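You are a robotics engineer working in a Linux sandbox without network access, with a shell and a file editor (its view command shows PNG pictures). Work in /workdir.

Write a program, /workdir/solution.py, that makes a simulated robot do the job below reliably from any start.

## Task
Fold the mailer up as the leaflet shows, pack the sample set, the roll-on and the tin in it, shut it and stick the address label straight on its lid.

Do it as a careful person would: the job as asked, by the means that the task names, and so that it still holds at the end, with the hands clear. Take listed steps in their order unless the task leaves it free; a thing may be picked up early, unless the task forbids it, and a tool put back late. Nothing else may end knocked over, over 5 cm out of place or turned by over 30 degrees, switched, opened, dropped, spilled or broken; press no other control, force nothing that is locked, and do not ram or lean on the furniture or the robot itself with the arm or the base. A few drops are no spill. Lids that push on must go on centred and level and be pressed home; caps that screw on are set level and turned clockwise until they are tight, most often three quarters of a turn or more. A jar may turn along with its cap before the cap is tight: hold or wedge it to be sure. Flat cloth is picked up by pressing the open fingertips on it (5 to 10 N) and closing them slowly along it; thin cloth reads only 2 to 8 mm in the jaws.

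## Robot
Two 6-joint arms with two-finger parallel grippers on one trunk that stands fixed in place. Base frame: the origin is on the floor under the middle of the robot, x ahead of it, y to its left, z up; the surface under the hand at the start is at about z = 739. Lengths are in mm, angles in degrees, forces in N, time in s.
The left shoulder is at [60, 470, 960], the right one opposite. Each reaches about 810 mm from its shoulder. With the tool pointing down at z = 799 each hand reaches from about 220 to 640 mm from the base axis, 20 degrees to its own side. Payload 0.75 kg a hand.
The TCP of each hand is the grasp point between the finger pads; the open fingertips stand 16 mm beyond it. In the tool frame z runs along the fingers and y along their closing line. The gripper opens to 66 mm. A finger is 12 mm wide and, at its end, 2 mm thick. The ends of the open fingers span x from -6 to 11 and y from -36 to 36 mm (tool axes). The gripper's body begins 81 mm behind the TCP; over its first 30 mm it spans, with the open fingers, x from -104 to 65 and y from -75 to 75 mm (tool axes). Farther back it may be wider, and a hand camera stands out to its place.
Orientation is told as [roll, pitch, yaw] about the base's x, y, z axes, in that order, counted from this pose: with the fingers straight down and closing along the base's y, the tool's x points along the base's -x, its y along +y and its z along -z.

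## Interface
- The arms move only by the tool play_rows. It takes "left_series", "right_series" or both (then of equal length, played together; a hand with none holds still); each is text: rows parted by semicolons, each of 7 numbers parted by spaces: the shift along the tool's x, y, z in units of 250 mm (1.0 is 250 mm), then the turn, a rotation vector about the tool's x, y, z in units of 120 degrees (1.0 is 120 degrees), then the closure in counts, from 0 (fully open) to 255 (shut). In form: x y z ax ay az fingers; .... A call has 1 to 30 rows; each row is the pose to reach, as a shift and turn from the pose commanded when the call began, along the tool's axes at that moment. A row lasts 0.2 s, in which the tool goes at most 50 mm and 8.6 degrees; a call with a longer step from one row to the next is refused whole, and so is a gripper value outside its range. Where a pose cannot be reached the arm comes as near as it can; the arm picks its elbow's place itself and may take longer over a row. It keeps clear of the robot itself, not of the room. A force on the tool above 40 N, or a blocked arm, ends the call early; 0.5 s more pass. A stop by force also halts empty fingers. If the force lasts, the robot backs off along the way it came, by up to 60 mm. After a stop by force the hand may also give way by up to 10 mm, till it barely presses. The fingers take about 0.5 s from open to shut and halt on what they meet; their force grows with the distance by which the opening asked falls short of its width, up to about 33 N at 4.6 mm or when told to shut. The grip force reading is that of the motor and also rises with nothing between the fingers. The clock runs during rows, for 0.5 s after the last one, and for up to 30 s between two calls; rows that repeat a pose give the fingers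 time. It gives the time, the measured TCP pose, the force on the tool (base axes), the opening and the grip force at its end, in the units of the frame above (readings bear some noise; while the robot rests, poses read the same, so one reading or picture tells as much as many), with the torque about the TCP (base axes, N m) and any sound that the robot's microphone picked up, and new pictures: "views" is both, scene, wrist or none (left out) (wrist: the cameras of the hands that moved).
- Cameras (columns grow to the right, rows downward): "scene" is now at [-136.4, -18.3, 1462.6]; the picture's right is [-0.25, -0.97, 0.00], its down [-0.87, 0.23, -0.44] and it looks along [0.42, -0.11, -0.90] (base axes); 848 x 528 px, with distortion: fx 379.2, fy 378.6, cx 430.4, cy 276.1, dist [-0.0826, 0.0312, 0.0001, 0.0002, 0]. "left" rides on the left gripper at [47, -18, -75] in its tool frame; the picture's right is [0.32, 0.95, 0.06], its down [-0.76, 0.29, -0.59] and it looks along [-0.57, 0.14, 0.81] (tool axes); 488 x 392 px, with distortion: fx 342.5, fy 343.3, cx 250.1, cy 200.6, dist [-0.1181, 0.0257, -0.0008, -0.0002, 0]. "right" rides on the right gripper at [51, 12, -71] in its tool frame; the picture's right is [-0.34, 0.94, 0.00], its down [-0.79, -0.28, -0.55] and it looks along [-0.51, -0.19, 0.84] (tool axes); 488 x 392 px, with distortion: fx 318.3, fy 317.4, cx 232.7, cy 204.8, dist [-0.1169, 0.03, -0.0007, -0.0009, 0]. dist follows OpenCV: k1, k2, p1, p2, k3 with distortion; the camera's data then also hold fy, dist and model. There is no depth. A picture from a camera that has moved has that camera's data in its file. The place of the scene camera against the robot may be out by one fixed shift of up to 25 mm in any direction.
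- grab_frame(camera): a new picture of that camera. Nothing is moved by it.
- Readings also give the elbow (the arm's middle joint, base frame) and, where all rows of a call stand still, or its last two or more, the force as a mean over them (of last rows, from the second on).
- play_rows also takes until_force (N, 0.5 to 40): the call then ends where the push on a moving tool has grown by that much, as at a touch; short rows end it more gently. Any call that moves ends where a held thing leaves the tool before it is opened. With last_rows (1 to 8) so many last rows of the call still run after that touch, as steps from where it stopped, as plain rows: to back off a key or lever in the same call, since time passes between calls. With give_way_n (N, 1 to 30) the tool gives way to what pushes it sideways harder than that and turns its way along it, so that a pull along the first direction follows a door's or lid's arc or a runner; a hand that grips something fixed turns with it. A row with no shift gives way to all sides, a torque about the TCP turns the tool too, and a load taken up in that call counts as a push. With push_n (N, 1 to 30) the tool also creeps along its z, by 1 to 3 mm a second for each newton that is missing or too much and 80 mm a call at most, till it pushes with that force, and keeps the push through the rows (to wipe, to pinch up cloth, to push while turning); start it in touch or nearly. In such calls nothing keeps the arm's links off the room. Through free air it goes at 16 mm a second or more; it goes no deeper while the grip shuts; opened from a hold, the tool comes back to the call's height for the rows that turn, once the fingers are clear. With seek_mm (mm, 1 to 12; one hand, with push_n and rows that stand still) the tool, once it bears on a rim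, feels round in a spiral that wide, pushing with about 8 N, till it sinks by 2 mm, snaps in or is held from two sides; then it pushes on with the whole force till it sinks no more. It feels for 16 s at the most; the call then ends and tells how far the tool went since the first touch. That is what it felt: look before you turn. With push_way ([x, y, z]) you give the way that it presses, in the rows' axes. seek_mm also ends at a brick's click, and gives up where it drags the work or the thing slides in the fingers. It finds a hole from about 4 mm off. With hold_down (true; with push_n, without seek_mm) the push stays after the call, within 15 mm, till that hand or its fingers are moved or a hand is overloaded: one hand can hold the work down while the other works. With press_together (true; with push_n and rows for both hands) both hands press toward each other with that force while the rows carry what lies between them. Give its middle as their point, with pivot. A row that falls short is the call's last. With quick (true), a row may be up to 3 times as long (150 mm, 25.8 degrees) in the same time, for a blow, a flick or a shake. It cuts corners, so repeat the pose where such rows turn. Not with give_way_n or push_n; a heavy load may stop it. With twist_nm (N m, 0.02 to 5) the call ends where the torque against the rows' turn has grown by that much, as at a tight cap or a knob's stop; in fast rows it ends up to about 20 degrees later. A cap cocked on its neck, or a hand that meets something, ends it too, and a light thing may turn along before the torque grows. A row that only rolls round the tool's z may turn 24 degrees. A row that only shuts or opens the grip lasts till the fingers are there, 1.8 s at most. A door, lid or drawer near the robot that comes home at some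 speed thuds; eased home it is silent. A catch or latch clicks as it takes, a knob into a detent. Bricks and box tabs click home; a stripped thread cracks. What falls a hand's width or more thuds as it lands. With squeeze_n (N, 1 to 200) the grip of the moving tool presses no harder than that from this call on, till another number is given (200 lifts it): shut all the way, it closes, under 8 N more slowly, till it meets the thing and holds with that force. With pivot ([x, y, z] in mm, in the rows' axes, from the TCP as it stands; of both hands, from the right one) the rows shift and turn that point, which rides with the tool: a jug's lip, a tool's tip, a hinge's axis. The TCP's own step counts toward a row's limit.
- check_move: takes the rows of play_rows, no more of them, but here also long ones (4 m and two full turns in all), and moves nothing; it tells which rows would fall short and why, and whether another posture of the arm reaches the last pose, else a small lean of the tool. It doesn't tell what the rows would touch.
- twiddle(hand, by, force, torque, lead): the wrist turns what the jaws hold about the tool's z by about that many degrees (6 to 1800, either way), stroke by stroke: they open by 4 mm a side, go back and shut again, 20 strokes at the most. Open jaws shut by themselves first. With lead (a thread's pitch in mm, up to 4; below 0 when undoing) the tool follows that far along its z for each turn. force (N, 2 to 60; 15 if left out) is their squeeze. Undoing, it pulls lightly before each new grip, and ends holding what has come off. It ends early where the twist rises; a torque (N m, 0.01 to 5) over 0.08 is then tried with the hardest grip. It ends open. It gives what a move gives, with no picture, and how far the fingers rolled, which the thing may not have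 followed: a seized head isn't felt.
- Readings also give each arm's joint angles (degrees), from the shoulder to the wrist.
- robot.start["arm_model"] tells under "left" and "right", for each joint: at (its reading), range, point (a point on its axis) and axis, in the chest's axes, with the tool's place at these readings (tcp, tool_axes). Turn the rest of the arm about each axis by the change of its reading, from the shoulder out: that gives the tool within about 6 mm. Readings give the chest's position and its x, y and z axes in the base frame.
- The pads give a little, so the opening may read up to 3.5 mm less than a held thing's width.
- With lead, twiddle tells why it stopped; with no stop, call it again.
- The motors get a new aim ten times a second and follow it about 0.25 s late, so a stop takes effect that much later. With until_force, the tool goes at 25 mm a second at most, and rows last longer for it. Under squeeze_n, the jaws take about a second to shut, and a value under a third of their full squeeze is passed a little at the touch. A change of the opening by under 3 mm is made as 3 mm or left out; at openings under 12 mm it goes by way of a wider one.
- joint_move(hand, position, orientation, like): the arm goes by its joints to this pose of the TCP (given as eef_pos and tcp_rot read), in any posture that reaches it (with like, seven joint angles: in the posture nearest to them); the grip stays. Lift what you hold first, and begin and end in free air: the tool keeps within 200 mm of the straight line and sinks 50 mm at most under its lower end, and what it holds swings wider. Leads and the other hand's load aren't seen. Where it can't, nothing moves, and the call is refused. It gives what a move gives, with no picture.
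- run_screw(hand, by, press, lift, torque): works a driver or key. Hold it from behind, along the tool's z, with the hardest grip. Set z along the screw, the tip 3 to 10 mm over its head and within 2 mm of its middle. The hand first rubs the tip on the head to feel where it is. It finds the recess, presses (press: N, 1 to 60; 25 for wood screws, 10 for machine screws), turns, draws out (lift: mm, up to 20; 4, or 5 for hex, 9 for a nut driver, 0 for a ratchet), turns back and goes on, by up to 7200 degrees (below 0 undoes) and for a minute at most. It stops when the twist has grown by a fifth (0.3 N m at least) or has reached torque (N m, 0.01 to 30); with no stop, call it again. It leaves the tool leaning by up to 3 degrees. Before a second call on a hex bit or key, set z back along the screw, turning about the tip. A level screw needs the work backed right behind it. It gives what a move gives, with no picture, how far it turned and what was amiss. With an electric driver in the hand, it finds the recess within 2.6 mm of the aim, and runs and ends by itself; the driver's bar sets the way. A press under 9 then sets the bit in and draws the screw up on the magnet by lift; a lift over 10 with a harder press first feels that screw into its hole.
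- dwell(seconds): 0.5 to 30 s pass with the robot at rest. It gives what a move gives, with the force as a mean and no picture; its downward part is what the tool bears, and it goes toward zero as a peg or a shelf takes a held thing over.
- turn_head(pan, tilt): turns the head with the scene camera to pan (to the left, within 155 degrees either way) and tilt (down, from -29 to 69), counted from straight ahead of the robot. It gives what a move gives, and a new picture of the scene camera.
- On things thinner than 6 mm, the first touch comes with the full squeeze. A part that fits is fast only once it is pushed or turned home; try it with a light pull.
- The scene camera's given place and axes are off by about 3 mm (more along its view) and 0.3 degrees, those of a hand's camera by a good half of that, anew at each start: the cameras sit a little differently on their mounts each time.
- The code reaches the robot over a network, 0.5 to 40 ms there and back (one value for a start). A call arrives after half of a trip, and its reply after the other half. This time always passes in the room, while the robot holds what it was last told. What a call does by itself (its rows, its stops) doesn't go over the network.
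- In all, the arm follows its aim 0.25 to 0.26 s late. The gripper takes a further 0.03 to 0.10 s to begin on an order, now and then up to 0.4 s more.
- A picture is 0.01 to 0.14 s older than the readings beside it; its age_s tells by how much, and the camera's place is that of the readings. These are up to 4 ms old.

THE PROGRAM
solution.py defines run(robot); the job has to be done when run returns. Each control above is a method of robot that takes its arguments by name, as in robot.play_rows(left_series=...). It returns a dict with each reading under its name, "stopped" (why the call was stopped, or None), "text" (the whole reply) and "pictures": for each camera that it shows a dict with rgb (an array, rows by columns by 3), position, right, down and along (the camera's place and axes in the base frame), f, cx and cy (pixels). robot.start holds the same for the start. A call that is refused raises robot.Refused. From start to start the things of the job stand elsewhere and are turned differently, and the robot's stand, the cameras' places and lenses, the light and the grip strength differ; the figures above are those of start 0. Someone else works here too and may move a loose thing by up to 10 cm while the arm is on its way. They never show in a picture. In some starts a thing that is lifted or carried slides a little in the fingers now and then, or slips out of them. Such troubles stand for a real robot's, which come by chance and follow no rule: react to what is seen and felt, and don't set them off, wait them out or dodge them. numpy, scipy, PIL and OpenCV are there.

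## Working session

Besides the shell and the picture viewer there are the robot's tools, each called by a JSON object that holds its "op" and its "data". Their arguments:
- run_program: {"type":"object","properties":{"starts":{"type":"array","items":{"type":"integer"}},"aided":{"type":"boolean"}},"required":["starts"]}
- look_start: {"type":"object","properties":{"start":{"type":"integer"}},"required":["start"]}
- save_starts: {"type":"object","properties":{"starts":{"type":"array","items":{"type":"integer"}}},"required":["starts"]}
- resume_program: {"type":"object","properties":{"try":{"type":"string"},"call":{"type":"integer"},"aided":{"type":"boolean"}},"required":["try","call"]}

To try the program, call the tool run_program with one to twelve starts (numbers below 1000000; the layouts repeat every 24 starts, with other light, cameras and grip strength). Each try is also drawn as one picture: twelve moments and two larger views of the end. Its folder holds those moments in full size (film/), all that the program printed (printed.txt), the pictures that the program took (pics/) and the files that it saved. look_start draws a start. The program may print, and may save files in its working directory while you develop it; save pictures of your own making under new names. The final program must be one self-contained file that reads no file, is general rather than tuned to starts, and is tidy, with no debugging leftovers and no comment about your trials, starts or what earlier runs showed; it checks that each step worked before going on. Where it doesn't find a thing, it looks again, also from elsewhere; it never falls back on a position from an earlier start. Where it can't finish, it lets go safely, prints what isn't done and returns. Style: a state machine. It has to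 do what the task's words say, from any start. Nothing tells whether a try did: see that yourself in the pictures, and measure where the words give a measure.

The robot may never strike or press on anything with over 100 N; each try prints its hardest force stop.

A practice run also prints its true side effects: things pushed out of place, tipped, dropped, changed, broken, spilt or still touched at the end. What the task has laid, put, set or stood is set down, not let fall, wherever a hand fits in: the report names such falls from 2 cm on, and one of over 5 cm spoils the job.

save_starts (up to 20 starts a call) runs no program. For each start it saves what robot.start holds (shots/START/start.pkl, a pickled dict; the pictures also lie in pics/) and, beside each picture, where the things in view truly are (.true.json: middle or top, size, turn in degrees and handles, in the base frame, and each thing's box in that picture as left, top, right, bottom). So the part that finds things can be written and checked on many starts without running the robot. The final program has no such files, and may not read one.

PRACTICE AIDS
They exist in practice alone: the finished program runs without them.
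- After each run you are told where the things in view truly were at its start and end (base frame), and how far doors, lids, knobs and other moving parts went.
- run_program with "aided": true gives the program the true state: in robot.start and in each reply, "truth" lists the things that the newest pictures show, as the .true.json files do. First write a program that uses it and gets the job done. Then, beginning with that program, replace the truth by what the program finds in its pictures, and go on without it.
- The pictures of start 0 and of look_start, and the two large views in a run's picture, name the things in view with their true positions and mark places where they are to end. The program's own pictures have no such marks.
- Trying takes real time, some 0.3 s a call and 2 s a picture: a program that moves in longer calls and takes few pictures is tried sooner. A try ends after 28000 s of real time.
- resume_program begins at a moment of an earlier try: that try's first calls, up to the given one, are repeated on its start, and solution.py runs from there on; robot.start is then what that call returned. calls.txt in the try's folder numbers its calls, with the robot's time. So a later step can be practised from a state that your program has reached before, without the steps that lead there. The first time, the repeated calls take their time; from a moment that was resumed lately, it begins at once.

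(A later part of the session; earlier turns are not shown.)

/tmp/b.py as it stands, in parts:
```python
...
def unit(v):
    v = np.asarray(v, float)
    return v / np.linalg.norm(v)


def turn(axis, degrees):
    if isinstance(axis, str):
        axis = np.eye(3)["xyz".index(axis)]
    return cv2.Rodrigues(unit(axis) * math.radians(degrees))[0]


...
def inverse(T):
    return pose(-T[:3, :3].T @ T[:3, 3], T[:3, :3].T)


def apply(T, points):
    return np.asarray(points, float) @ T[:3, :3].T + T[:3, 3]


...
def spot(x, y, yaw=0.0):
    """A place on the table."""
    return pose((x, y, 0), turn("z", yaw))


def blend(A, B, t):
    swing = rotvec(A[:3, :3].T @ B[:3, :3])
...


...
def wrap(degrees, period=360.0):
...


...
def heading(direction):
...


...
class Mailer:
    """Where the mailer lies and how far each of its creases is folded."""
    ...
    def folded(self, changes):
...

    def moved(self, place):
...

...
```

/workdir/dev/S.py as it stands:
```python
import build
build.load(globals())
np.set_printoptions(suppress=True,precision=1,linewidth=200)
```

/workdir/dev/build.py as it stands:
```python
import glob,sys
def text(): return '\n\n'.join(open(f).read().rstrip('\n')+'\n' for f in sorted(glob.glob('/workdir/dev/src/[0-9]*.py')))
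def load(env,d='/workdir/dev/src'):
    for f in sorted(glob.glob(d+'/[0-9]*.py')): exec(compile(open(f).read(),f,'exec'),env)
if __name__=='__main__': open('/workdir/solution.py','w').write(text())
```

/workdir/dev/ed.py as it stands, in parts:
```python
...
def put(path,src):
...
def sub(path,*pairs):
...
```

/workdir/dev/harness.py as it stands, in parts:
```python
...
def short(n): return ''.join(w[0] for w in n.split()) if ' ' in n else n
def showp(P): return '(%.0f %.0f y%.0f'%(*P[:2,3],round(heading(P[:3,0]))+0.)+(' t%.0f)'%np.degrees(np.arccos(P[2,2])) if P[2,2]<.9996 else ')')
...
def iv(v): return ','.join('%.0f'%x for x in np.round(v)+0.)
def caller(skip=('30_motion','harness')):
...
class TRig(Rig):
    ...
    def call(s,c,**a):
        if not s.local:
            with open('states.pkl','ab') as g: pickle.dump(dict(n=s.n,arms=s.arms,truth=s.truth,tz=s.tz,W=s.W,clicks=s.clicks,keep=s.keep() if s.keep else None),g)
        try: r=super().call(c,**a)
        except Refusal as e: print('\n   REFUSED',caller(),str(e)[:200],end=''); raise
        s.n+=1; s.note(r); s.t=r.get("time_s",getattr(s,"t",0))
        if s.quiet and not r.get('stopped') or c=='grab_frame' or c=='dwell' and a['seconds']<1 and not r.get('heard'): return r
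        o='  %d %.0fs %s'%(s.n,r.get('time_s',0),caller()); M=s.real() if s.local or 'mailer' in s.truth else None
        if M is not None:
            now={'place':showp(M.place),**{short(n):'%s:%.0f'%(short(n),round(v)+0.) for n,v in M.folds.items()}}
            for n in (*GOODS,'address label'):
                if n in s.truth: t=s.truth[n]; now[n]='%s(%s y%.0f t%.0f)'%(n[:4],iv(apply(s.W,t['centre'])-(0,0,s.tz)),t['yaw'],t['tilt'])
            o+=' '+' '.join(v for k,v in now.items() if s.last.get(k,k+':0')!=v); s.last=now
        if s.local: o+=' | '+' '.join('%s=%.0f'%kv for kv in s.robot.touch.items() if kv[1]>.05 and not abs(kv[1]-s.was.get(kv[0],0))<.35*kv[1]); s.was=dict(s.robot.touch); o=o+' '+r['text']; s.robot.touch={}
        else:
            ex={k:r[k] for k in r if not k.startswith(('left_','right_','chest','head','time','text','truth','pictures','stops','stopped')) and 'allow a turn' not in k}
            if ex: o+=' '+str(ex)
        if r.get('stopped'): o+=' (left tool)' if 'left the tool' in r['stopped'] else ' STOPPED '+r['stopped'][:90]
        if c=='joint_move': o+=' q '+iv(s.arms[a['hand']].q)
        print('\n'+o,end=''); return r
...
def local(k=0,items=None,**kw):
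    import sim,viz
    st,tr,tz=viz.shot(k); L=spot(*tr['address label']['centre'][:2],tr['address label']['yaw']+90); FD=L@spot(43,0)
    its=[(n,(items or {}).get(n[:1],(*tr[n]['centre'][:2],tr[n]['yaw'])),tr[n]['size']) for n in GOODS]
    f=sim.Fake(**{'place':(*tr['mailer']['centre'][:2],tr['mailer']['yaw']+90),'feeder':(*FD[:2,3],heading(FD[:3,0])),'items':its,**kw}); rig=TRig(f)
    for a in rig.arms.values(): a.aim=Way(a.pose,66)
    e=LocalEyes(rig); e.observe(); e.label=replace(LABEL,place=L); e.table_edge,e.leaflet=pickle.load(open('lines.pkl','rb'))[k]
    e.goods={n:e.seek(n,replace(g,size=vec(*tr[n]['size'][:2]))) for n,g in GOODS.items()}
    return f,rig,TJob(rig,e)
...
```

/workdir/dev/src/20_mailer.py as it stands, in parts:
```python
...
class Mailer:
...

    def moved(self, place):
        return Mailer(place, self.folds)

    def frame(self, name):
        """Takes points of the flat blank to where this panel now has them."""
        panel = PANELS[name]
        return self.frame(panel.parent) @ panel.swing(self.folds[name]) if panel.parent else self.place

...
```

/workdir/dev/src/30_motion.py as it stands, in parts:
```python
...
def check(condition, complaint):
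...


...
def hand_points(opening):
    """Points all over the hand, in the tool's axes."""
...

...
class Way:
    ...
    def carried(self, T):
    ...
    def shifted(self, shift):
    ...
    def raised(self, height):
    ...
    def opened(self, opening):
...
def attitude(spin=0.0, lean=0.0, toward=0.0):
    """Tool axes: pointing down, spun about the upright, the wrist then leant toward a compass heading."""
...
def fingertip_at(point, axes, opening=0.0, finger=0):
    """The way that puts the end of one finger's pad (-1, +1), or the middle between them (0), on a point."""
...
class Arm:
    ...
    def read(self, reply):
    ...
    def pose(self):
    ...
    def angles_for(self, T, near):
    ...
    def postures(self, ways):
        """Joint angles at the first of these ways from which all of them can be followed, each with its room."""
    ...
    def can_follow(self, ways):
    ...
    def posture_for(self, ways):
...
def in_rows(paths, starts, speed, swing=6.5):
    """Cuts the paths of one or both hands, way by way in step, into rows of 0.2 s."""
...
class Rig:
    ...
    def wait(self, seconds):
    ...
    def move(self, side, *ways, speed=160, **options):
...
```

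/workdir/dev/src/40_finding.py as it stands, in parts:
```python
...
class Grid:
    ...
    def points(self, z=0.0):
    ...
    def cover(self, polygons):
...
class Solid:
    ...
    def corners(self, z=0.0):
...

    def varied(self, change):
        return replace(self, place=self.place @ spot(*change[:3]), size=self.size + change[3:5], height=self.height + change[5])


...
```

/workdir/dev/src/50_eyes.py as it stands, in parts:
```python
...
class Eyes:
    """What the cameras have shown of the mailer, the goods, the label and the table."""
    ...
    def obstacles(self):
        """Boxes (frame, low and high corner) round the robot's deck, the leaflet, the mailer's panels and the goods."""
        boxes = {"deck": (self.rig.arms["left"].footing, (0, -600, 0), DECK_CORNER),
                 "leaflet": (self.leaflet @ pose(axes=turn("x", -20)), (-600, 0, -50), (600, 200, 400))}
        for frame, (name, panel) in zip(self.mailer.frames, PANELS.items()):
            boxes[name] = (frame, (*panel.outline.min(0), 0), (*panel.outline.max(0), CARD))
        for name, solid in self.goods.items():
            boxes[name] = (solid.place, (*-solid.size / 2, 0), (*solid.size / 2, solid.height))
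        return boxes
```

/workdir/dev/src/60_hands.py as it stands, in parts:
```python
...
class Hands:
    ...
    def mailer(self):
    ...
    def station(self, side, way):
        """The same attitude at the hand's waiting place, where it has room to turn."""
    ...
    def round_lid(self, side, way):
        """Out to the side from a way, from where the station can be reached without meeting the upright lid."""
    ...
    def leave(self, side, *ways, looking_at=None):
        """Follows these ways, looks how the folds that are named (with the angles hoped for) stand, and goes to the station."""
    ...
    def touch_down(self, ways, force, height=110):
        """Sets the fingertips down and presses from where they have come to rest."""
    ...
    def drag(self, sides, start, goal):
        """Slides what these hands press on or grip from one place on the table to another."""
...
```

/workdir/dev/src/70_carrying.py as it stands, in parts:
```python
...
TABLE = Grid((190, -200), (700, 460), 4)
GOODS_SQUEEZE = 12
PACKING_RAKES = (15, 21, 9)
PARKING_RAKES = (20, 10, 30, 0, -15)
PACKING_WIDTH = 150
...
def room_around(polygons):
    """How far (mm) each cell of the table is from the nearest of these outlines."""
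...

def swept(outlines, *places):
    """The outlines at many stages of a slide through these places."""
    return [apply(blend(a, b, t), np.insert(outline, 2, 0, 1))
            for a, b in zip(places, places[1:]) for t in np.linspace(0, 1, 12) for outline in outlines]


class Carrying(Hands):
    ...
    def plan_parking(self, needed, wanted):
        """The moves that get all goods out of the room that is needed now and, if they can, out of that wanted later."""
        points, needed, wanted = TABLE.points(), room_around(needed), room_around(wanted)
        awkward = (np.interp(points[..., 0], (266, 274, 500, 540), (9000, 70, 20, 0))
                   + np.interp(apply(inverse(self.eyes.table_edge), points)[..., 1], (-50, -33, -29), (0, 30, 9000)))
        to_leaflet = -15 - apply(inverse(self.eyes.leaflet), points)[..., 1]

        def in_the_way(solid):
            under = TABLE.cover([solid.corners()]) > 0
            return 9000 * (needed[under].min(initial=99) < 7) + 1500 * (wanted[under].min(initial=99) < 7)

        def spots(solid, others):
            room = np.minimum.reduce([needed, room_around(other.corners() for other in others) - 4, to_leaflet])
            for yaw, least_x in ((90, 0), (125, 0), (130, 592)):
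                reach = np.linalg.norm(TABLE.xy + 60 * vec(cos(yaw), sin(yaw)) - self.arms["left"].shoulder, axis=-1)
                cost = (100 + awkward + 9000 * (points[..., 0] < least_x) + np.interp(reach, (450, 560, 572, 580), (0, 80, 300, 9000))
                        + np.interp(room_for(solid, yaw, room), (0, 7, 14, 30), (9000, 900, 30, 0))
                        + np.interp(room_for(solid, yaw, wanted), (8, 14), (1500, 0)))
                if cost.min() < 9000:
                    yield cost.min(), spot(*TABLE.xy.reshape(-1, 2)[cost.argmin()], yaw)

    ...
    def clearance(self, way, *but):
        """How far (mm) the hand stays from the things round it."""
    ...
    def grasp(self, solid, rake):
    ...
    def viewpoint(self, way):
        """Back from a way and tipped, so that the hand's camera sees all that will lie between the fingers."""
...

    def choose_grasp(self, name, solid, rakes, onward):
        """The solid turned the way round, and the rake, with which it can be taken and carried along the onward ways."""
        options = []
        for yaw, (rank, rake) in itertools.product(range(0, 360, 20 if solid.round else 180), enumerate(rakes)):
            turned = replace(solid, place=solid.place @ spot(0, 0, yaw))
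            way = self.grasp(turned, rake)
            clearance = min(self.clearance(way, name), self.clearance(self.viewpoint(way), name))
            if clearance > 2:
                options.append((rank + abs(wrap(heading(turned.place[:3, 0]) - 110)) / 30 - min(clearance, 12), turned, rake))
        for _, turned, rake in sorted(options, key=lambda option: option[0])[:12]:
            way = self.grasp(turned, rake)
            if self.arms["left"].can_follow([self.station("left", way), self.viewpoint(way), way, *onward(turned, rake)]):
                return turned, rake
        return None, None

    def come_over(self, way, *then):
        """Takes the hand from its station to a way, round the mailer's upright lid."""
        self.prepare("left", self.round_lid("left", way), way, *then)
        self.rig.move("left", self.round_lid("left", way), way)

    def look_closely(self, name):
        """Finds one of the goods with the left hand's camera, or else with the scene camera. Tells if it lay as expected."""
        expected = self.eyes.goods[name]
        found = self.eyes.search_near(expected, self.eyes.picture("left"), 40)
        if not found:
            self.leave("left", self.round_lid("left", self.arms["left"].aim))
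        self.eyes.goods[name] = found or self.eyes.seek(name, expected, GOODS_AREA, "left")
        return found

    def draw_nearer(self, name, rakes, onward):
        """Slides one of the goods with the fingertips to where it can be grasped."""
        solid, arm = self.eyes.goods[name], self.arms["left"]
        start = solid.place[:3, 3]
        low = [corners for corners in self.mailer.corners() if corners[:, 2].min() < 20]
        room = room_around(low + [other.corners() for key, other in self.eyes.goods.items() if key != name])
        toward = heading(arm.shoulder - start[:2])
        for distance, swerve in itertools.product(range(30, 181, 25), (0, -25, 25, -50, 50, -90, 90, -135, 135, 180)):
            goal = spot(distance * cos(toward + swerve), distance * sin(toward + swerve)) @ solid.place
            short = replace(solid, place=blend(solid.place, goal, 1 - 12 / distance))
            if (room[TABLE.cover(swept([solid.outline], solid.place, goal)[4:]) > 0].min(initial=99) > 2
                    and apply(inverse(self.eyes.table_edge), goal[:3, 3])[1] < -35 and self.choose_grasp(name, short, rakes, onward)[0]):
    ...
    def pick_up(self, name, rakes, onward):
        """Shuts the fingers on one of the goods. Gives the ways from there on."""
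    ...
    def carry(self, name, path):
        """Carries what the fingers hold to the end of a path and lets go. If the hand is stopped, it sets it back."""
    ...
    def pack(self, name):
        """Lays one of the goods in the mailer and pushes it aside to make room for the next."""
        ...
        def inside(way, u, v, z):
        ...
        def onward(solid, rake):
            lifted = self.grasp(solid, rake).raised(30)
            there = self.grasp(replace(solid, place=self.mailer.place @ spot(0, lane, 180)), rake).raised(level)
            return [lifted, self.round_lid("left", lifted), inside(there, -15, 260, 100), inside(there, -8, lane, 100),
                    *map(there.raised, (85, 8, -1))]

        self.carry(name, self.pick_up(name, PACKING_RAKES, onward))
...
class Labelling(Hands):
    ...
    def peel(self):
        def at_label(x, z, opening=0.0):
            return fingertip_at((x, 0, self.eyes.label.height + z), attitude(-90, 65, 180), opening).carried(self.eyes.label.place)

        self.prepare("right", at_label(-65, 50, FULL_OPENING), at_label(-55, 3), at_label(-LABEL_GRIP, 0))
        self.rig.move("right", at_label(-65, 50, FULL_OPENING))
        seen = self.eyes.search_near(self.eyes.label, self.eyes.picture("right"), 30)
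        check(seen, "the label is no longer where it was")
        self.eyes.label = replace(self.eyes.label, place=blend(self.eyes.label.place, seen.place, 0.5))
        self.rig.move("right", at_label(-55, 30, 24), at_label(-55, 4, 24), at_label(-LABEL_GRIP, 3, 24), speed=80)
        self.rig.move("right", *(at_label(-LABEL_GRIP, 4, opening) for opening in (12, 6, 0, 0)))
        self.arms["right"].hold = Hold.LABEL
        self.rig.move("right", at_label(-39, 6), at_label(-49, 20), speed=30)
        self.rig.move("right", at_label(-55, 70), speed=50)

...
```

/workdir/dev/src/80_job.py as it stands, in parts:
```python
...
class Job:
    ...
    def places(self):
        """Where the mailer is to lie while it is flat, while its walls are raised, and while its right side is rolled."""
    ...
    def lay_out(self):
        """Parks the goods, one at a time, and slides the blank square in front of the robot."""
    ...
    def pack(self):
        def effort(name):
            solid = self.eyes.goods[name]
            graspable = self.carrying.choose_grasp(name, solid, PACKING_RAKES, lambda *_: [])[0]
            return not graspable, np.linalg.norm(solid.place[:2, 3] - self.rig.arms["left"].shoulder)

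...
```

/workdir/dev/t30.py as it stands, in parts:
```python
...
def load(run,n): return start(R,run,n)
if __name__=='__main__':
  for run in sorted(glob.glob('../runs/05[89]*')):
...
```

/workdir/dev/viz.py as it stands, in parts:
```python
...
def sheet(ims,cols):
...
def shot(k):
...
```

```bash
cd /workdir/dev; cat > t32.py <<'EOF'
# parking plans and pack-graspability over the layouts
from harness import *
import viz
LINES=pickle.load(open('lines.pkl','rb'))
def F(**k): return {n:k[short(n)] for n in PANELS if short(n) in k}
BOX=F(fw=90,bw=90,lfe=90,lbe=90,low=90,lwt=90,liw=90,rfe=90,rbe=90,row=90,rwt=90,riw=90)
def setup(k):
    st,tr,tz=viz.shot(k); R=type('R',(),dict(start=st)); rig=Rig(R); e=Eyes(rig); J=Job(rig,e)
    e.label=replace(LABEL,place=spot(*tr['address label']['centre'][:2],tr['address label']['yaw']+90)); e.table_edge,e.leaflet=LINES[k]
    e.mailer=Mailer(spot(*tr['mailer']['centre'][:2],tr['mailer']['yaw']+90))
    e.goods={n:replace(g,size=vec(*tr[n]['size'][:2]),place=spot(*tr[n]['centre'][:2],tr[n]['yaw'])) for n,g in GOODS.items()}
    e.observe=lambda *a:e.mailer; e.review_goods=lambda:None; J.log=[]
    def park(n,p):
        C=J.carrying; ok=C.choose_grasp(n,e.goods[n],PARKING_RAKES,lambda s,r:[C.grasp(replace(s,place=p),r)])[0]
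        J.log.append('%s%s>%s%s'%(n[0],showp(e.goods[n].place),showp(p),'' if ok else '!!')); e.goods[n]=replace(e.goods[n],place=p)
    def slide(p): J.log.append('slide'+showp(p)); e.mailer=e.mailer.moved(p)
    J.carrying.park=park; J.slide=slide; return J
px=lambda p:np.array([[(460-q[1])/2,(720-q[0])/2] for q in p]).astype(np.int32)
def draw(J,k):
    e=J.eyes; im=np.full((280,330,3),40,np.uint8)
    for c in e.mailer.corners(): cv2.polylines(im,[px(c)],True,(170,150,240))
    for c in Mailer(J.places()[0]).corners(): cv2.polylines(im,[px(c)],True,(70,70,100))
    for g in e.goods.values(): cv2.polylines(im,[px(g.corners())],True,(0,255,255))
    for L in (e.table_edge,e.leaflet): cv2.polylines(im,[px(apply(L,[(-900,0,0),(900,0,0)]))],False,(255,255,255))
    for x in range(200,800,100):
        for y in range(-200,500,100): cv2.circle(im,tuple(px([(x,y)])[0].tolist()),2 if y==0 else 1,(255,120,0),-1)
    cv2.putText(im,str(k),(3,14),0,.5,(0,255,255)); return im
if __name__=='__main__':
    ims=[]
    for k in eval(sys.argv[1]):
        J=setup(k); e=J.eyes; g0=dict(e.goods)
        for i in range(9):
            if J.lay_out()!=State.LAY_OUT: break
        e.mailer=Mailer(PACKING_PLACE).folded(BOX); im=draw(J,k)
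        for g in g0.values(): cv2.polylines(im,[px(g.corners())],True,(0,110,0))
        ims.append(im); print(k,'edge %.0f'%e.table_edge[1,3],*J.log,'P2',showp(J.places()[1]),showp(J.places()[2]),end=' | ')
        C=J.carrying
        while e.goods:
            ok={n:C.choose_grasp(n,g,PACKING_RAKES,lambda *_:[]) for n,g in e.goods.items()}; ok={n:v for n,v in ok.items() if v[0]}
            if not ok: print('STUCK',list(e.goods),end=''); break
            n=next(iter(ok)); print(n[0],ok[n][1],end=' '); del e.goods[n]
        print()
    viz.sheet(ims,4)
EOF
time python3 t32.py "range(12)"
```

```text
0 edge 364 s(464 198 y57)>(534 196 y90) r(317 266 y-45)>(490 316 y90) slide(305 -65 y0) P2 (395 40 y0) (398 88 y0) | s 15 r 15 t 15 
1 edge 362 s(516 222 y88)>(530 308 y125) r(388 293 y-89)>(546 180 y125) slide(305 -65 y0) P2 (395 40 y0) (398 65 y0) | s 15 r 15 t 21 
2 edge 244 r(581 124 y-154)>(526 188 y90)!! s(534 1 y-124)>(606 196 y125)!! t(327 152 y53)>(534 96 y125) slide(305 -96 y0) P2 (395 40 y0) (398 40 y0) | s 15 r 15 t 15 
3 edge 238 r(559 128 y41)>(526 184 y90)!! s(258 148 y-150)>(586 200 y90) t(407 166 y37)>(534 92 y125) slide(305 -102 y0) P2 (395 40 y0) (398 40 y0) | s 15 r 15 t 15 
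4 edge 316 r(450 205 y-68)>(490 268 y90) t(287 223 y-86)>(538 144 y125) slide(305 -65 y0) P2 (395 40 y0) (398 40 y0) | s 15 r 15 t 15 
5 edge 350 s(546 281 y144)>(498 304 y90) r(366 305 y157)>(562 284 y90) t(291 273 y-108)>(286 292 y125) slide(304 -65 y0) P2 (395 40 y0) (398 79 y0) | s 15 r 15 t 15 
6 edge 321 s(458 139 y5)>(498 268 y90) t(327 273 y152)>(586 264 y125) slide(305 -65 y0) P2 (395 40 y0) (398 40 y0) | s 15 r 15 t 15 
7 edge 215 s(472 148 y94)>(554 84 y125) t(365 51 y-89)>(534 176 y125) slide(305 -125 y0) P2 (395 40 y0) (398 40 y0) | s 15 r 15 t 15 
8 edge 339 t(284 275 y27)>(534 192 y125) s(412 245 y113)>(278 316 y90) slide(305 -65 y0) P2 (395 40 y0) (398 41 y0) | s 15 t 15 STUCK ['roll-on']
9 edge 300 t(259 183 y109)>(510 248 y125) r(447 184 y-39)>(590 244 y125) s(572 109 y55)>(554 156 y125)!! slide(305 -65 y0) P2 (395 40 y0) (398 40 y0) | s 15 r 15 t 15 
10 edge 328 s(447 176 y-167)>(498 276 y90) r(577 78 y128)>(578 276 y90) t(378 246 y-71)>(534 172 y125) slide(305 -65 y0) P2 (395 40 y0) (398 40 y0) | s 15 r 15 t 15 
11 edge 208 r(367 103 y-45)>(594 168 y125) s(500 32 y-92)>(430 156 y90) t(517 150 y43)>(534 120 y125) slide(305 -132 y0) r(594 168 y125)>(582 168 y90) t(534 120 y125)>(538 80 y125)!! r(582 168 y90)>(526 168 y90) s(430 156 y90)>(602 164 y125) P2 (395 33 y0) (398 40 y0) | s 15 r 15 t 15 
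real	0m35.958s
user	0m35.131s
sys	0m0.219s
```

View /workdir/pics/m.png

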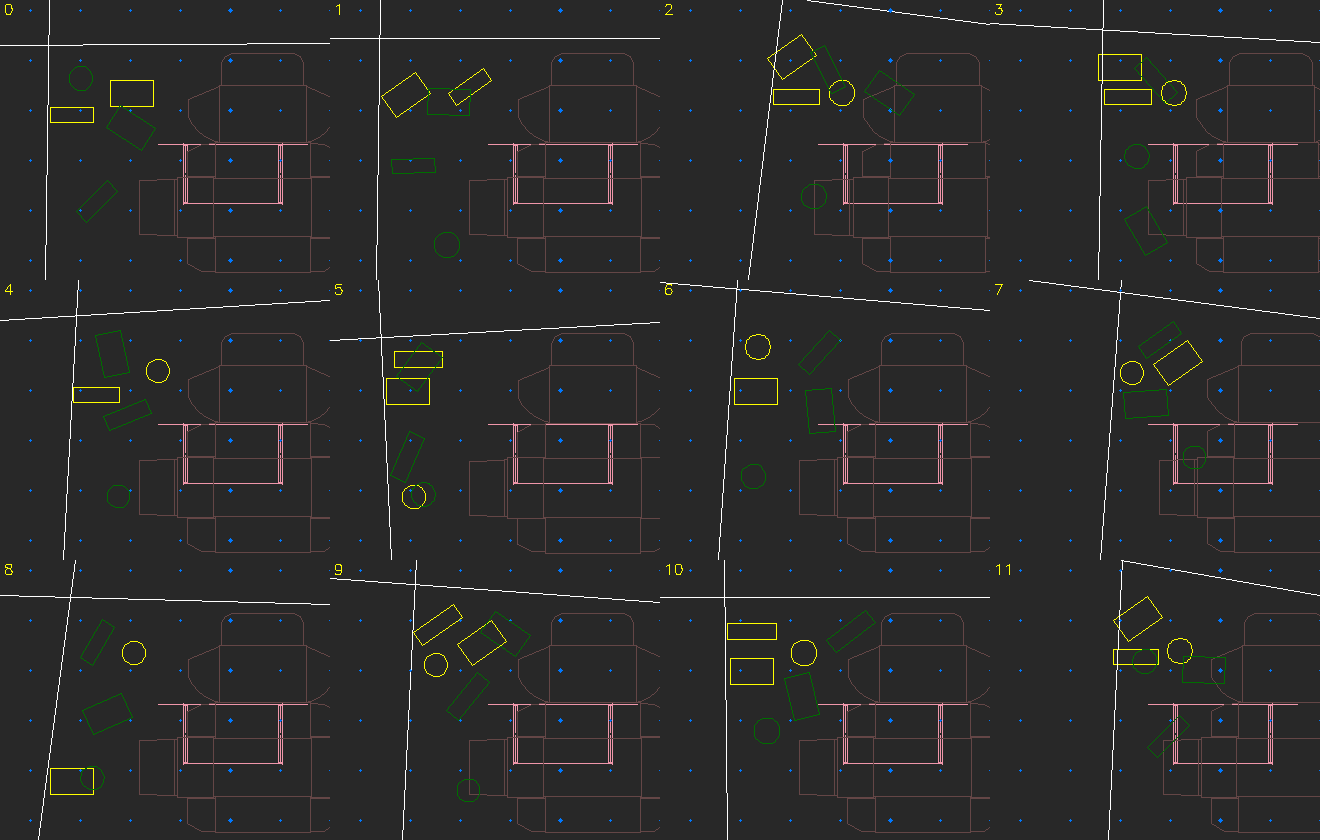

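```bash
cd /workdir/dev; cat > t33.py <<'EOF'
from t30 import *
for run in sorted(glob.glob('../runs/05[89]*')):
    try: rig,J=load(run[8:],130)
    except EOFError: continue
    o=[]
    for a in rig.arms.values():
      s=SIDES[a.side]; o.append(iv(a.offsets))
      for lean in (0,15,21,30,40):
        lo,hi=400,800
        for i in range(7):
            r=(lo+hi)/2; p=a.shoulder+r*vec(cos(30),-s*sin(30)); ok=a.can_follow([fingertip_at((*p,5),attitude(s*150,lean,s*150))])
            lo,hi=(r,hi) if ok else (lo,r)
        o.append('%.0f'%lo)
    print(run[8:],*o)
rig,J=load('059_start3',452); C=J.carrying; a=rig.arms['left']; g=J.eyes.goods['sample set']; print(showp(g.place),showp(J.eyes.leaflet))
for r in (15,21,30): w=C.grasp(g,r); print(r,C.clearance(w,'sample set'),C.clearance(C.viewpoint(w),'sample set'),[(iv(q),round(x,1)) for q,x in a.postures([w])][:1])
EOF
python3 t33.py
```

```text
058_start1 0,0,0,1,1,2 400 400 400 478 400 -1,0,0,1,0,-2 400 400 400 400 400
058_start3 -1,0,0,2,2,0 400 400 400 512 616 -1,0,0,2,-2,1 400 400 400 400 400
058_start4 0,0,0,-1,4,2 400 400 400 400 400 0,0,1,1,2,1 400 400 400 400 400
058_start5 0,0,0,1,0,1 400 400 400 459 400 0,0,0,1,-1,-1 400 400 400 462 400
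058_start6 -1,0,0,4,0,-1 400 400 409 531 638 0,0,0,0,0,0 400 400 400 400 400
058_start8 0,0,0,-2,1,1 400 400 400 456 400 1,0,0,-2,0,1 400 400 400 484 600
059_start0 0,0,0,1,1,1 400 400 400 469 400 0,0,0,-1,2,-2 400 400 400 400 400
059_start1 0,0,0,1,1,2 400 400 400 400 400 -1,0,0,1,0,-1 400 400 400 400 400
059_start2 -1,0,0,2,1,1 400 400 400 475 400 -1,0,0,3,0,-2 400 400 400 500 609
059_start3 -1,0,0,2,2,0 400 400 400 500 612 -1,0,0,2,-2,1 400 400 400 400 400
059_start5 0,0,0,1,0,1 400 400 400 459 400 0,0,0,1,-1,-1 400 400 400 466 400
059_start6 -1,0,0,4,0,-1 400 400 400 400 400 1,0,0,-6,-1,1 400 400 400 506 616
(587 200 y-86) (642 -102 y-96)
15 31.56732517166254 55.161071858647176 []
21 28.78475134863902 50.282284852910905 []
30 24.243196303667297 42.162678651415206 []
```

```bash
cd /workdir/dev; cat > e_.py <<'EOF'
from ed import *
sub('70_carrying.py','''def swept(''','''def unwound(place):
    """The heading of a place, counted within the range through which the left wrist can roll."""
    return wrap(heading(place[:3, 0]) + 30) - 30


def swept(''')
put('70_carrying.py','''
    def choose_grasp(self, name, solid, rakes, onward):
        """The solid turned the way round, and the rake, with which it can be taken and carried along the onward ways."""
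        arm, options = self.arms["left"], []
        for yaw, (rank, rake) in itertools.product(range(0, 360, 20 if solid.round else 180), enumerate(rakes)):
            turned = replace(solid, place=solid.place @ spot(0, 0, yaw))
            way = self.grasp(turned, rake)
            clearance = min(self.clearance(way, name), self.clearance(self.viewpoint(way), name))
            if clearance > 4 and arm.angles_for(way.pose, vec(30, 50, 70, 0, 50, 30 + unwound(turned.place)))[1] < 1:
                ways = [self.station("left", way), self.viewpoint(way), way, *onward(turned, rake)]
                turning = sum(gap(a.pose, b.pose)[1] for a, b in zip(ways, ways[1:]))
                options.append((rank + turning / 60 - min(clearance, 15), turned, rake, ways))
        options.sort(key=lambda option: option[0])
        return next(((turned, rake) for _, turned, rake, ways in options if arm.can_follow(ways)), (None, None))

    def draw_nearer(self, name, rakes, onward):
        """Slides one of the goods with the fingertips to where it can be grasped."""
        solid, arm = self.eyes.goods[name], self.arms["left"]
        start = solid.place[:3, 3]
        low = [corners for corners in self.mailer.corners() if corners[:, 2].min() < 20]
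        room = room_around(low + [other.corners() for key, other in self.eyes.goods.items() if key != name])
        toward = heading(arm.shoulder - start[:2])

        def suits(goal, distance):
            stops = [replace(solid, place=blend(solid.place, goal, 1 + miss / distance)) for miss in (-12, 4)]
            return (room[TABLE.cover(swept([solid.outline], solid.place, goal)[4:]) > 0].min(initial=99) > 2
                    and apply(inverse(self.eyes.table_edge), goal[:3, 3])[1] < -35
                    and all(self.choose_grasp(name, stop, rakes, onward)[0] for stop in stops))

        def slides():
            for distance, swerve in itertools.product(range(30, 181, 25), (0, -25, 25, -50, 50, -90, 90, -135, 135, 180)):
                goal = spot(distance * cos(toward + swerve), distance * sin(toward + swerve)) @ solid.place
                point = start - 9 * unit(goal[:3, 3] - start) + (0, 0, solid.height + 2)
                for spin, veer in ((toward + 180, 0), (90, -30), (-90, -30), (180, 0)) * suits(goal, distance):
                    way = fingertip_at(point, self.reaching("left", point, spin, veer))
                    ways = [way.raised(110), way, way.carried(goal @ inverse(solid.place))]
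                    if min(self.clearance(way, name) for way in ways) > 6 and arm.can_follow(ways):
                        yield goal, ways

        goal, ways = next(slides(), (None, None))
        check(ways, f"the {name} lies where it cannot be grasped")
        self.come_over(*ways)
        self.touch_down({"left": ways[1]}, 6)
        self.drag(["left"], solid.place, goal)
        self.eyes.goods[name] = replace(solid, place=goal)
        self.leave("left", arm.aim.raised(5), arm.aim.raised(60), self.round_lid("left", arm.aim.raised(60)))

    def park(self, name, place):
        def onward(solid, rake):
            there = self.grasp(replace(solid, place=place), rake)
            middle = np.clip((solid.place + place)[:2, 3] / 2, (380, 0), (470, 400))
            return [self.grasp(solid, rake).raised(30), *self.turning(solid, place, rake, (*middle, 30)), *map(there.raised, (30, 8, -1))]

        self.carry(name, self.pick_up(name, PARKING_RAKES, onward))
        self.eyes.goods[name] = replace(self.eyes.goods[name], place=place)
        way = self.arms["left"].aim
        self.rig.move("left", way.raised(30), self.viewpoint(way))
        if self.look_closely(name):
            self.leave("left", self.round_lid("left", self.viewpoint(way)))
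''')
sub('70_carrying.py','''    def choose_grasp(''','''    def turning(self, solid, place, rake, point):
        """The ways that turn a grasped solid, at a point in the air, till it lies as at this place."""
        return [self.grasp(replace(solid, place=pose(point, turn("z", yaw))), rake) for yaw in np.linspace(unwound(solid.place), unwound(place), 3)]

    def choose_grasp(''',
'''            lifted = self.grasp(solid, rake).raised(30)
            there = self.grasp(replace(solid, place=self.mailer.place @ spot(0, lane, 180)), rake).raised(level)
            return [lifted, self.round_lid("left", lifted), inside(there, -15, 260, 100), inside(there, -8, lane, 100),
                    *map(there.raised, (85, 8, -1))]
''','''            place, lifted = self.mailer.place @ spot(0, lane, 180), self.grasp(solid, rake).raised(30)
            there, beside = self.grasp(replace(solid, place=place), rake).raised(level), apply(self.mailer.place, (-50, 222, 125))
            return [lifted, lifted.shifted((0, max(0, beside[1] - solid.place[1, 3]), 95)), *self.turning(solid, place, rake, beside),
                    inside(there, -8, lane, 100), *map(there.raised, (85, 8, -1))]
''','PARKING_RAKES = (20, 10, 30, 0, -15)','PARKING_RAKES = (20, 10, 30, 0, 40, -15)')
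put('60_hands.py','''
    def reaching(self, side, point, spin, veer=0.0):
        """Tool axes for a fingertip at this point of the table: leant toward the shoulder as far as the reach asks."""
        back = self.arms[side].shoulder - point[:2]
        return attitude(spin, np.interp(np.linalg.norm(back), (540, 690), (0, 50)), heading(back) + veer)
''')
sub('50_eyes.py','(solid.place, (*-solid.size / 2, 0), (*solid.size / 2, solid.height))','(solid.place, (*5 - solid.size / 2, 0), (*solid.size / 2 - 5, solid.height))')
sub('70_carrying.py','* suits(goal, distance):','if suits(goal, distance) else ():')
EOF
python3 e_.py
sed -i 's/attitude(s\*150,lean,s\*150)/attitude(s*-30,lean,s*150)/' t33.py; python3 t33.py | head -12
cat > t32b.py <<'EOF'
# kinematic dry run of parking and packing, with clearance along all rows
from t32 import *
class Dry(Rig):
    def call(s,*a,**k): pass
    def swing(s,side,ways): a=s.arms[side]; a.q=a.posture_for(ways); a.aim=Way(ways[0].pose,a.aim.opening); a.command=a.holding
    def move_both(s,paths,speed=160,**k):
        for side,ws in in_rows(paths,{h:s.arms[h].aim for h in paths},speed).items():
            a=s.arms[side]; ob=s.J.eyes.obstacles(); by=caller(('30_motion','t32b'))
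            for w in ws:
                q,m=a.angles_for(w.pose,a.q); check(m<2,'no reach '+by); a.q=q; s.t+=.2; s.tc+=.2*(a.hold==Hold.GOODS)
                for n,(F_,lo,hi) in ob.items():
                    if n in GOODS or s.J.eyes.mailer.folds['back wall']<45 and n in PANELS or n=='floor': continue
                    p=apply(inverse(F_)@w.pose,hand_points(max(w.opening,a.opening*(a.hold==Hold.GOODS)))); d=np.linalg.norm(p-np.clip(p,lo,hi),axis=1).min()
                    if d<s.near.get((by,short(n)),6): s.near[by,short(n)]=d
            a.aim=ws[-1]; a.opening=ws[-1].opening or s.w
def dry(k,offs=None,moved=None):
    J=setup(k); rig=J.rig; rig.__class__=Dry; rig.J=J; rig.near={}; rig.t=rig.tc=0; rig.w=0; e=J.eyes; C=J.carrying; del C.park
    if offs is not None: rig.arms['left'].offsets=offs
    def look(n): rig.w=e.goods[n].size[1]; J.log.append(n[0]+showp(e.goods[n].place)); return e.goods[n]
    C.look_closely=look; e.look_inside=lambda:None; J.folding.release=lambda s:None; dn=C.draw_nearer
    C.draw_nearer=lambda n,*a:(J.log.append('DRAW '+n[0]+showp(e.goods[n].place)),dn(n,*a))
    try:
        for i in range(12):
            if J.lay_out()!=State.LAY_OUT: break
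        e.mailer=Mailer(PACKING_PLACE).folded(BOX); J.log.append('PACK')
        if moved: moved(e)
        while J.pack()==State.PACK: pass
    except Trouble as t: J.log.append('TROUBLE %s'%t)
    print(k,'%.0fs carry %.0fs'%(rig.t,rig.tc),*(l for l in J.log if V or l[0].isupper()),*('%s/%s=%.0f'%(*k,d) for k,d in rig.near.items()),flush=True)
V=len(sys.argv)>2
if __name__=='__main__':
    for k in eval(sys.argv[1]): dry(k,vec(-1,0,0,2,2,0))
EOF
time python3 t32b.py "range(12)"
```

```text
058_start1 0,0,0,1,1,2 594 647 669 694 716 -1,0,0,1,0,-2 584 641 659 684 709
058_start3 -1,0,0,2,2,0 594 650 669 694 719 -1,0,0,2,-2,1 584 638 659 684 706
058_start4 0,0,0,-1,4,2 591 647 666 691 716 0,0,1,1,2,1 588 644 662 688 709
058_start5 0,0,0,1,0,1 594 647 669 694 719 0,0,0,1,-1,-1 594 647 666 694 716
058_start6 -1,0,0,4,0,-1 603 656 675 703 725 0,0,0,0,0,0 594 647 666 694 716
058_start8 0,0,0,-2,1,1 594 650 669 697 719 1,0,0,-2,0,1 594 647 669 694 719
059_start0 0,0,0,1,1,1 594 647 666 694 716 0,0,0,-1,2,-2 594 647 666 694 716
059_start1 0,0,0,1,1,2 594 647 669 694 716 -1,0,0,1,0,-1 588 641 659 684 709
059_start2 -1,0,0,2,1,1 588 644 662 688 709 -1,0,0,3,0,-2 588 644 662 688 709
059_start3 -1,0,0,2,2,0 594 650 669 694 719 -1,0,0,2,-2,1 584 638 659 684 706
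059_start5 0,0,0,1,0,1 594 647 669 694 719 0,0,0,1,-1,-1 594 647 666 694 716
059_start6 -1,0,0,4,0,-1 594 647 669 694 716 1,0,0,-6,-1,1 591 644 662 691 712
0 72s carry 38s PACK carry:174/tf=3 carry:174/lid=4 carry:184/lid=4 pack:232/lid=4
1 83s carry 48s PACK
2 124s carry 63s DRAW r(581 124 y-154) DRAW s(534 1 y-124) PACK carry:174/tf=4 carry:174/lid=4 carry:184/lid=4 pack:229/lid=4 pack:230/lid=4 pack:232/lid=4
3 105s carry 62s PACK carry:174/tf=4 carry:174/lid=4 carry:184/lid=4 pack:229/lid=4 pack:230/lid=4 pack:232/lid=4
4 75s carry 40s PACK carry:174/tf=4 carry:174/lid=4 carry:184/lid=4 pack:232/lid=4
5 82s carry 44s PACK carry:174/leaflet=0 carry:184/leaflet=0 carry:174/deck=0 carry:184/deck=0 park:195/deck=0 pick_up:161/leaflet=5 pick_up:163/leaflet=5 carry:174/lid=4 carry:174/tf=4 carry:184/lid=4 pack:232/lid=4
6 82s carry 38s PACK DRAW r(575 141 y-42) carry:174/lid=4 carry:174/tf=4 carry:184/lid=4 pack:232/lid=4
7 89s carry 51s PACK carry:174/lid=4 carry:174/tf=4 carry:184/lid=4 pack:229/lid=4 pack:230/lid=4 pack:232/lid=4
8 77s carry 37s PACK DRAW r(555 265 y-30) carry:174/lid=4 carry:174/tf=4 carry:184/lid=4 pack:232/lid=4
9 109s carry 60s DRAW s(572 109 y55) PACK
10 82s carry 41s PACK carry:174/lid=4 carry:174/tf=4 carry:184/lid=4 pack:232/lid=4
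11 142s carry 74s PACK carry:174/tf=4 carry:174/lid=4 carry:184/lid=4 pack:229/lid=4 pack:230/lid=4 pack:232/lid=4
real	1m25.464s
user	1m24.637s
sys	0m0.197s
```

```bash
cd /workdir/dev; cat > e_.py <<'EOF'
from ed import *
import re
sub('40_finding.py','''    def varied(self''','''    def moved(self, place):
        return replace(self, place=place)

    def turned(self, degrees):
        return self.moved(self.place @ spot(0, 0, degrees))

    def varied(self''')
put('70_carrying.py','''
    def choose_grasp(self, name, solid, rakes, onward):
        """The hand's yaw against the solid, and its rake, with which it can be taken and carried along the onward ways."""
        arm, options = self.arms["left"], []
        yaws = itertools.product(range(0, 360, 20), [0]) if solid.round else itertools.product((0, 180), (0, -10, 10))
        for (yaw, skew), (rank, rake) in itertools.product(yaws, enumerate(rakes)):
            turned = solid.turned(yaw + skew)
            way = self.grasp(turned, rake)
            clearance = min(self.clearance(way, name), self.clearance(self.viewpoint(way), name))
            if clearance > 4 and arm.angles_for(way.pose, vec(30, 50, 70, 0, 50, 30 + unwound(turned.place)))[1] < 1:
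                ways = [self.station("left", way), self.viewpoint(way), way, *onward(turned, rake)]
                turning = sum(gap(a.pose, b.pose)[1] for a, b in zip(ways, ways[1:]))
                options.append((rank + abs(skew) + turning / 60 - min(clearance, 15), (yaw + skew, rake), ways))
        options.sort(key=lambda option: option[0])
        return next((choice for _, choice, ways in options if arm.can_follow(ways)), None)

    def pick_up(self, name, rakes, onward):
        """Shuts the fingers on one of the goods. Gives the ways from there on."""
        arm, choice = self.arms["left"], self.choose_grasp(name, self.eyes.goods[name], rakes, onward)
        yaw, rake = choice or self.draw_nearer(name, rakes, onward)
        expected = self.eyes.goods[name]
        way = self.grasp(expected.turned(yaw), rake)
        self.come_over(self.viewpoint(way), way, *onward(expected.turned(yaw), rake))
        seen = self.look_closely(name)
        check(seen and gap(seen.place, expected.place)[0] < 25, f"the {name} does not lie where it was")
        way = self.grasp(seen.turned(yaw), rake)
        path = [way.opened(0) for way in (way, *onward(seen.turned(yaw), rake))]
        check(self.clearance(way, name) > 2 and arm.room(arm.q, [arm.aim, *path]) > 1, f"the {name} needs another grasp")
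        self.rig.move("left", way.raised(30))
        self.rig.move("left", way.raised(8), way, speed=60)
        check(arm.lag[2] < 6, f"the fingers do not pass the {name}")
        self.rig.move("left", path[0], squeeze_n=GOODS_SQUEEZE)
        self.rig.wait(1)
        check(abs(arm.opening - seen.size[1]) < 7, f"the {name} is not between the fingers")
        return path
''')
sub('70_carrying.py','''        self.leave("left", arm.aim.raised(5), arm.aim.raised(60), self.round_lid("left", arm.aim.raised(60)))
''','''        self.leave("left", arm.aim.raised(5), arm.aim.raised(60), self.round_lid("left", arm.aim.raised(60)))
        return self.choose_grasp(name, self.eyes.goods[name], rakes, onward)
''','for miss in (-12, 4)','for miss in (-12, 0)','onward)[0] for stop','onward) for stop',
'"""Slides one of the goods with the fingertips to where it can be grasped."""','"""Slides one of the goods with the fingertips to where it can be grasped, and gives that grasp."""',
'((90, 0), (125, 0), (130, 592))','((90, 0), (125, 305), (130, 592))',
'''        awkward = (np.interp(points[..., 0], (266, 274, 500, 540), (9000, 70, 20, 0))
''','''        to_leaflet = -15 - apply(inverse(self.eyes.leaflet), points)[..., 1]
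        awkward = (np.interp(points[..., 0], (266, 274, 500, 540), (9000, 70, 20, 0)) + 9000 * (to_leaflet < 36)
''','''        to_leaflet = -15 - apply(inverse(self.eyes.leaflet), points)[..., 1]

''','\n')
sub('80_job.py','lambda *_: [])[0]','lambda *_: [])')
for f in ('40_finding','50_eyes','70_carrying'):
    p='src/%s.py'%f; s=open(p).read()
    s=re.sub(r'replace\((solid|found|self\.eyes\.goods\[name\]|self\.goods\.pop\(name\)|self\.eyes\.goods\.pop\(name\)), place=',r'\1.moved(',s)
    s=s.replace('replace(self.eyes.label, place=blend','self.eyes.label.moved(blend'); open(p,'w').write(s)
EOF
python3 e_.py; time python3 t32b.py "(2,5,6,8,9,11)" v
```

```text
Traceback (most recent call last):
  File "/workdir/dev/t32b.py", line 32, in <module>
    for k in eval(sys.argv[1]): dry(k,vec(-1,0,0,2,2,0))
                                ~~~^^^^^^^^^^^^^^^^^^^^^
  File "/workdir/dev/t32b.py", line 24, in dry
    if J.lay_out()!=State.LAY_OUT: break
       ~~~~~~~~~^^
  File "/workdir/dev/src/80_job.py", line 99, in lay_out
    self.carrying.park(*moves[0])
    ~~~~~~~~~~~~~~~~~~^^^^^^^^^^^
  File "/workdir/dev/src/70_carrying.py", line 194, in park
    self.carry(name, self.pick_up(name, PARKING_RAKES, onward))
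                     ~~~~~~~~~~~~^^^^^^^^^^^^^^^^^^^^^^^^^^^^^
  File "/workdir/dev/src/70_carrying.py", line 155, in pick_up
    way = self.grasp(expected.turned(yaw), rake)
                     ~~~~~~~~~~~~~~~^^^^^
  File "/workdir/dev/src/40_finding.py", line 64, in turned
    return self.moved(self.place @ spot(0, 0, degrees))
                                   ~~~~^^^^^^^^^^^^^^^
  File "/workdir/dev/src/10_core.py", line 71, in spot
    return pose((x, y, 0), turn("z", yaw))
                           ~~~~^^^^^^^^^^
  File "/workdir/dev/src/10_core.py", line 38, in turn
    return cv2.Rodrigues(unit(axis) * math.radians(degrees))[0]
                                      ~~~~~~~~~~~~^^^^^^^^^
TypeError: must be real number, not NoneType

real	0m8.623s
user	0m8.575s
sys	0m0.092s
```

```bash
cd /workdir/dev; grep -n "def \|None, None" src/70_carrying.py | sed -n 8,34p; cat S.py
```

```text
58:        def plans(waiting, parked):
68:    def clearance(self, way, *but):
76:    def grasp(self, solid, rake):
80:    def viewpoint(self, way):
84:    def turning(self, solid, place, rake, point):
88:    def choose_grasp(self, name, solid, rakes, onward):
103:    def come_over(self, way, *then):
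108:    def look_closely(self, name):
117:    def draw_nearer(self, name, rakes, onward):
125:        def suits(goal, distance):
131:        def slides():
141:        goal, ways = next(slides(), (None, None))
150:    def pick_up(self, name, rakes, onward):
170:    def carry(self, name, path):
188:    def park(self, name, place):
189:        def onward(solid, rake):
201:    def next_lane(self, width):
212:    def pack(self, name):
217:        def inside(way, u, v, z):
220:        def onward(solid, rake):
244:    def laying(self, u, z, opening=0.0):
247:    def dabbing(self, u):
250:    def peel(self):
251:        def at_label(x, z, opening=0.0):
265:    def inspect_label(self):
275:    def stick(self):
288:        def laying(*key):
import build
build.load(globals())
np.set_printoptions(suppress=True,precision=1,linewidth=200)
```

```bash
cd /workdir/dev; sed -n 88,101p src/70_carrying.py | tail -5; sed -n 148,156p src/70_carrying.py; grep -n "choose_grasp" t32*.py
```

```text
                ways = [self.station("left", way), self.viewpoint(way), way, *onward(turned, rake)]
                turning = sum(gap(a.pose, b.pose)[1] for a, b in zip(ways, ways[1:]))
                options.append((rank + abs(skew) + turning / 60 - min(clearance, 15), (yaw + skew, rake), ways))
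        options.sort(key=lambda option: option[0])
        return next((choice for _, choice, ways in options if arm.can_follow(ways)), None)
        return self.choose_grasp(name, self.eyes.goods[name], rakes, onward)

    def pick_up(self, name, rakes, onward):
        """Shuts the fingers on one of the goods. Gives the ways from there on."""
        arm, choice = self.arms["left"], self.choose_grasp(name, self.eyes.goods[name], rakes, onward)
        yaw, rake = choice or self.draw_nearer(name, rakes, onward)
        expected = self.eyes.goods[name]
        way = self.grasp(expected.turned(yaw), rake)
        self.come_over(self.viewpoint(way), way, *onward(expected.turned(yaw), rake))
t32.py:14:        C=J.carrying; ok=C.choose_grasp(n,e.goods[n],PARKING_RAKES,lambda s,r:[C.grasp(replace(s,place=p),r)])[0]
t32.py:39:            ok={n:C.choose_grasp(n,g,PACKING_RAKES,lambda *_:[]) for n,g in e.goods.items()}; ok={n:v for n,v in ok.items() if v[0]}
```

```bash
cd /workdir/dev; sed -i 's/,dn(n,\*a))$/,dn(n,*a))[1]/' t32b.py; time python3 t32b.py "(2,5,6,8,9,11)" v | sed 's/ [a-z]*:[0-9]*\/\(lid\|tf\)=[345]//g'
```

```text
2 117s carry 63s r(581 124 y-154) r(526 188 y90) DRAW s(534 1 y-124) s(477 57 y-124) s(606 196 y125) t(327 152 y53) t(534 96 y125) slide(305 -96 y0) PACK r(526 188 y90) t(534 96 y125) s(606 196 y125)
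5 81s carry 43s s(546 281 y144) s(498 304 y90) r(366 305 y157) r(554 304 y90) t(291 273 y-108) t(282 292 y90) slide(304 -65 y0) PACK t(282 292 y90) s(498 304 y90) r(554 304 y90) carry:176/leaflet=4 carry:186/leaflet=4
6 79s carry 44s s(458 139 y5) s(498 268 y90) t(327 273 y152) t(586 264 y125) slide(305 -65 y0) PACK s(498 268 y90) t(586 264 y125) r(575 141 y-42)
8 77s carry 37s t(284 275 y27) t(534 192 y125) s(412 245 y113) s(278 316 y90) slide(305 -65 y0) PACK s(278 316 y90) DRAW r(555 265 y-30) r(527 276 y-30) t(534 192 y125)
9 109s carry 60s t(259 183 y109) t(510 248 y125) r(447 184 y-39) r(590 244 y125) DRAW s(572 109 y55) s(527 141 y55) s(554 156 y125) slide(305 -65 y0) PACK t(510 248 y125) r(590 244 y125) s(554 156 y125)
11 142s carry 74s r(367 103 y-45) r(594 168 y125) s(500 32 y-92) s(430 156 y90) t(517 150 y43) t(534 120 y125) slide(305 -132 y0) r(594 168 y125) r(582 168 y90) t(534 120 y125) t(538 80 y125) r(582 168 y90) r(526 168 y90) s(430 156 y90) s(602 164 y125) PACK r(526 168 y90) t(538 80 y125) s(602 164 y125)
real	0m47.890s
user	0m47.562s
sys	0m0.133s
```

```bash
cd /workdir/dev; grep -a -h "out of reach" ../runs/05*/out.txt | cut -c1-420 | head -5; grep -a -h -A12 "SHUT $" ../runs/059_start1/out.txt | head -14 | cut -c1-200;  grep -a -h -A12 "SHUT $" ../runs/058_start4/out.txt | head -12 | cut -c1-200
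```

```text
404 614s <module>:17  {'right hand out of reach, approached as far as the arm can': "row 2 (row 2: the arm would meet the robot's body; short by 5.0 mm and 0.0 degrees)"} [R lag 0,0,0 F 1,5,-2 o15]Traceback (most recent call last):
S.Trouble: the move was stopped: right hand out of reach, approached as far as the arm can
right 0 28 the move was stopped: right hand out of reach, approached as far as the arm can
right 0 52 the move was stopped: right hand out of reach, approached as far as the arm can
  480 774s latch_side:365 (384 -107 y9) low:50 {'left hand out of reach, approached as far as the arm can': 'row 1 (row 1: the arm would meet the other arm; short by 10.0 mm and 1.0 degrees)'} [L lag 0,0,0 F 2,1,3 o2]ROLL_LEFT_SIDE: the move was stopped: left hand out of reach, approached as far as the arm can
## 578 982s SHUT 
  579 984s shut_lid:466  q 9,-4,124,-136,-64,76
  580 986s shut_lid:466  [R lag -2,0,1 F -4,-2,-1 o45]
# 583 shut_lid:466 (380 -20 y1)  ERR 1,0,0 
  584 989s shut_lid:467  [R lag -2,1,2 F -4,-4,1 o45]
  585 996s shut_lid:468 (378 -22 y0) fw:91 lid:85 tf:66 liw:98 llw:115 rlw:89 samp(381,-75,10 y3 t0) roll(379,-22,12 y179 t0) tin(380,34,10 y145 t0)
  586 997s shut_lid:468  [R lag 2,3,7 F 0,0,12 o66]
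  587 1005s shut_lid:469 
  588 1006s shut_lid:471 lid:55 tf:60 llw:92 rlw:88 [R lag 0,3,3 F 0,1,-2 o66]
# 591 shut_lid:471 (378 -22 y0) lid:54 tf:60 ERR 1,0,-1 
  592 1012s shut_lid:471 bw:91 lid:54 [R lag -2,1,2 F 1,2,-2 o66]SHUT: the lid stands at 54 degrees
#! recover
## 592 1012s SHUT 
  593 1012s shut_lid:466  q 11,-13,134,-128,-47,60
## 494 929s SHUT 
  495 931s shut_lid:419  q 11,-2,123,-136,-65,73
  496 933s shut_lid:419  [R lag -2,1,0 F -6,-3,-1 o45]
# 499 shut_lid:419 (381 -8 y4)  ERR 0,0,0 
  500 936s shut_lid:420  [R lag -1,2,1 F -6,-4,-1 o45]
  501 942s shut_lid:421 lid:67 tf:105 samp(386,-56,10 y10 t0) [R lag -4,3,1 F -1,0,4 o60]
  502 944s shut_lid:422 fw:89 lid:82 tf:96 llw:99 tin(379,47,10 y108 t1) [R lag 6,2,9 F 0,-2,13 o64]
  503 952s shut_lid:423 lid:83 llw:101 tin(380,45,10 y109 t1)
  504 954s shut_lid:425 llw:94 samp(386,-56,12 y10 t0) tin(379,45,10 y109 t0) [R lag 1,0,3 F 1,0,-3 o64]
# 507 shut_lid:425 (381 -8 y4) lid:83 tf:96 ERR 0,0,0 
  508 958s shut_lid:425 bw:91 [R lag 0,2,1 F 2,1,-2 o64]
  509 959s release:87 (381 -10 y4) samp(387,-58,10 y10 t0) [L lag 2,-2,2 F 0,1,-1 o30]
```

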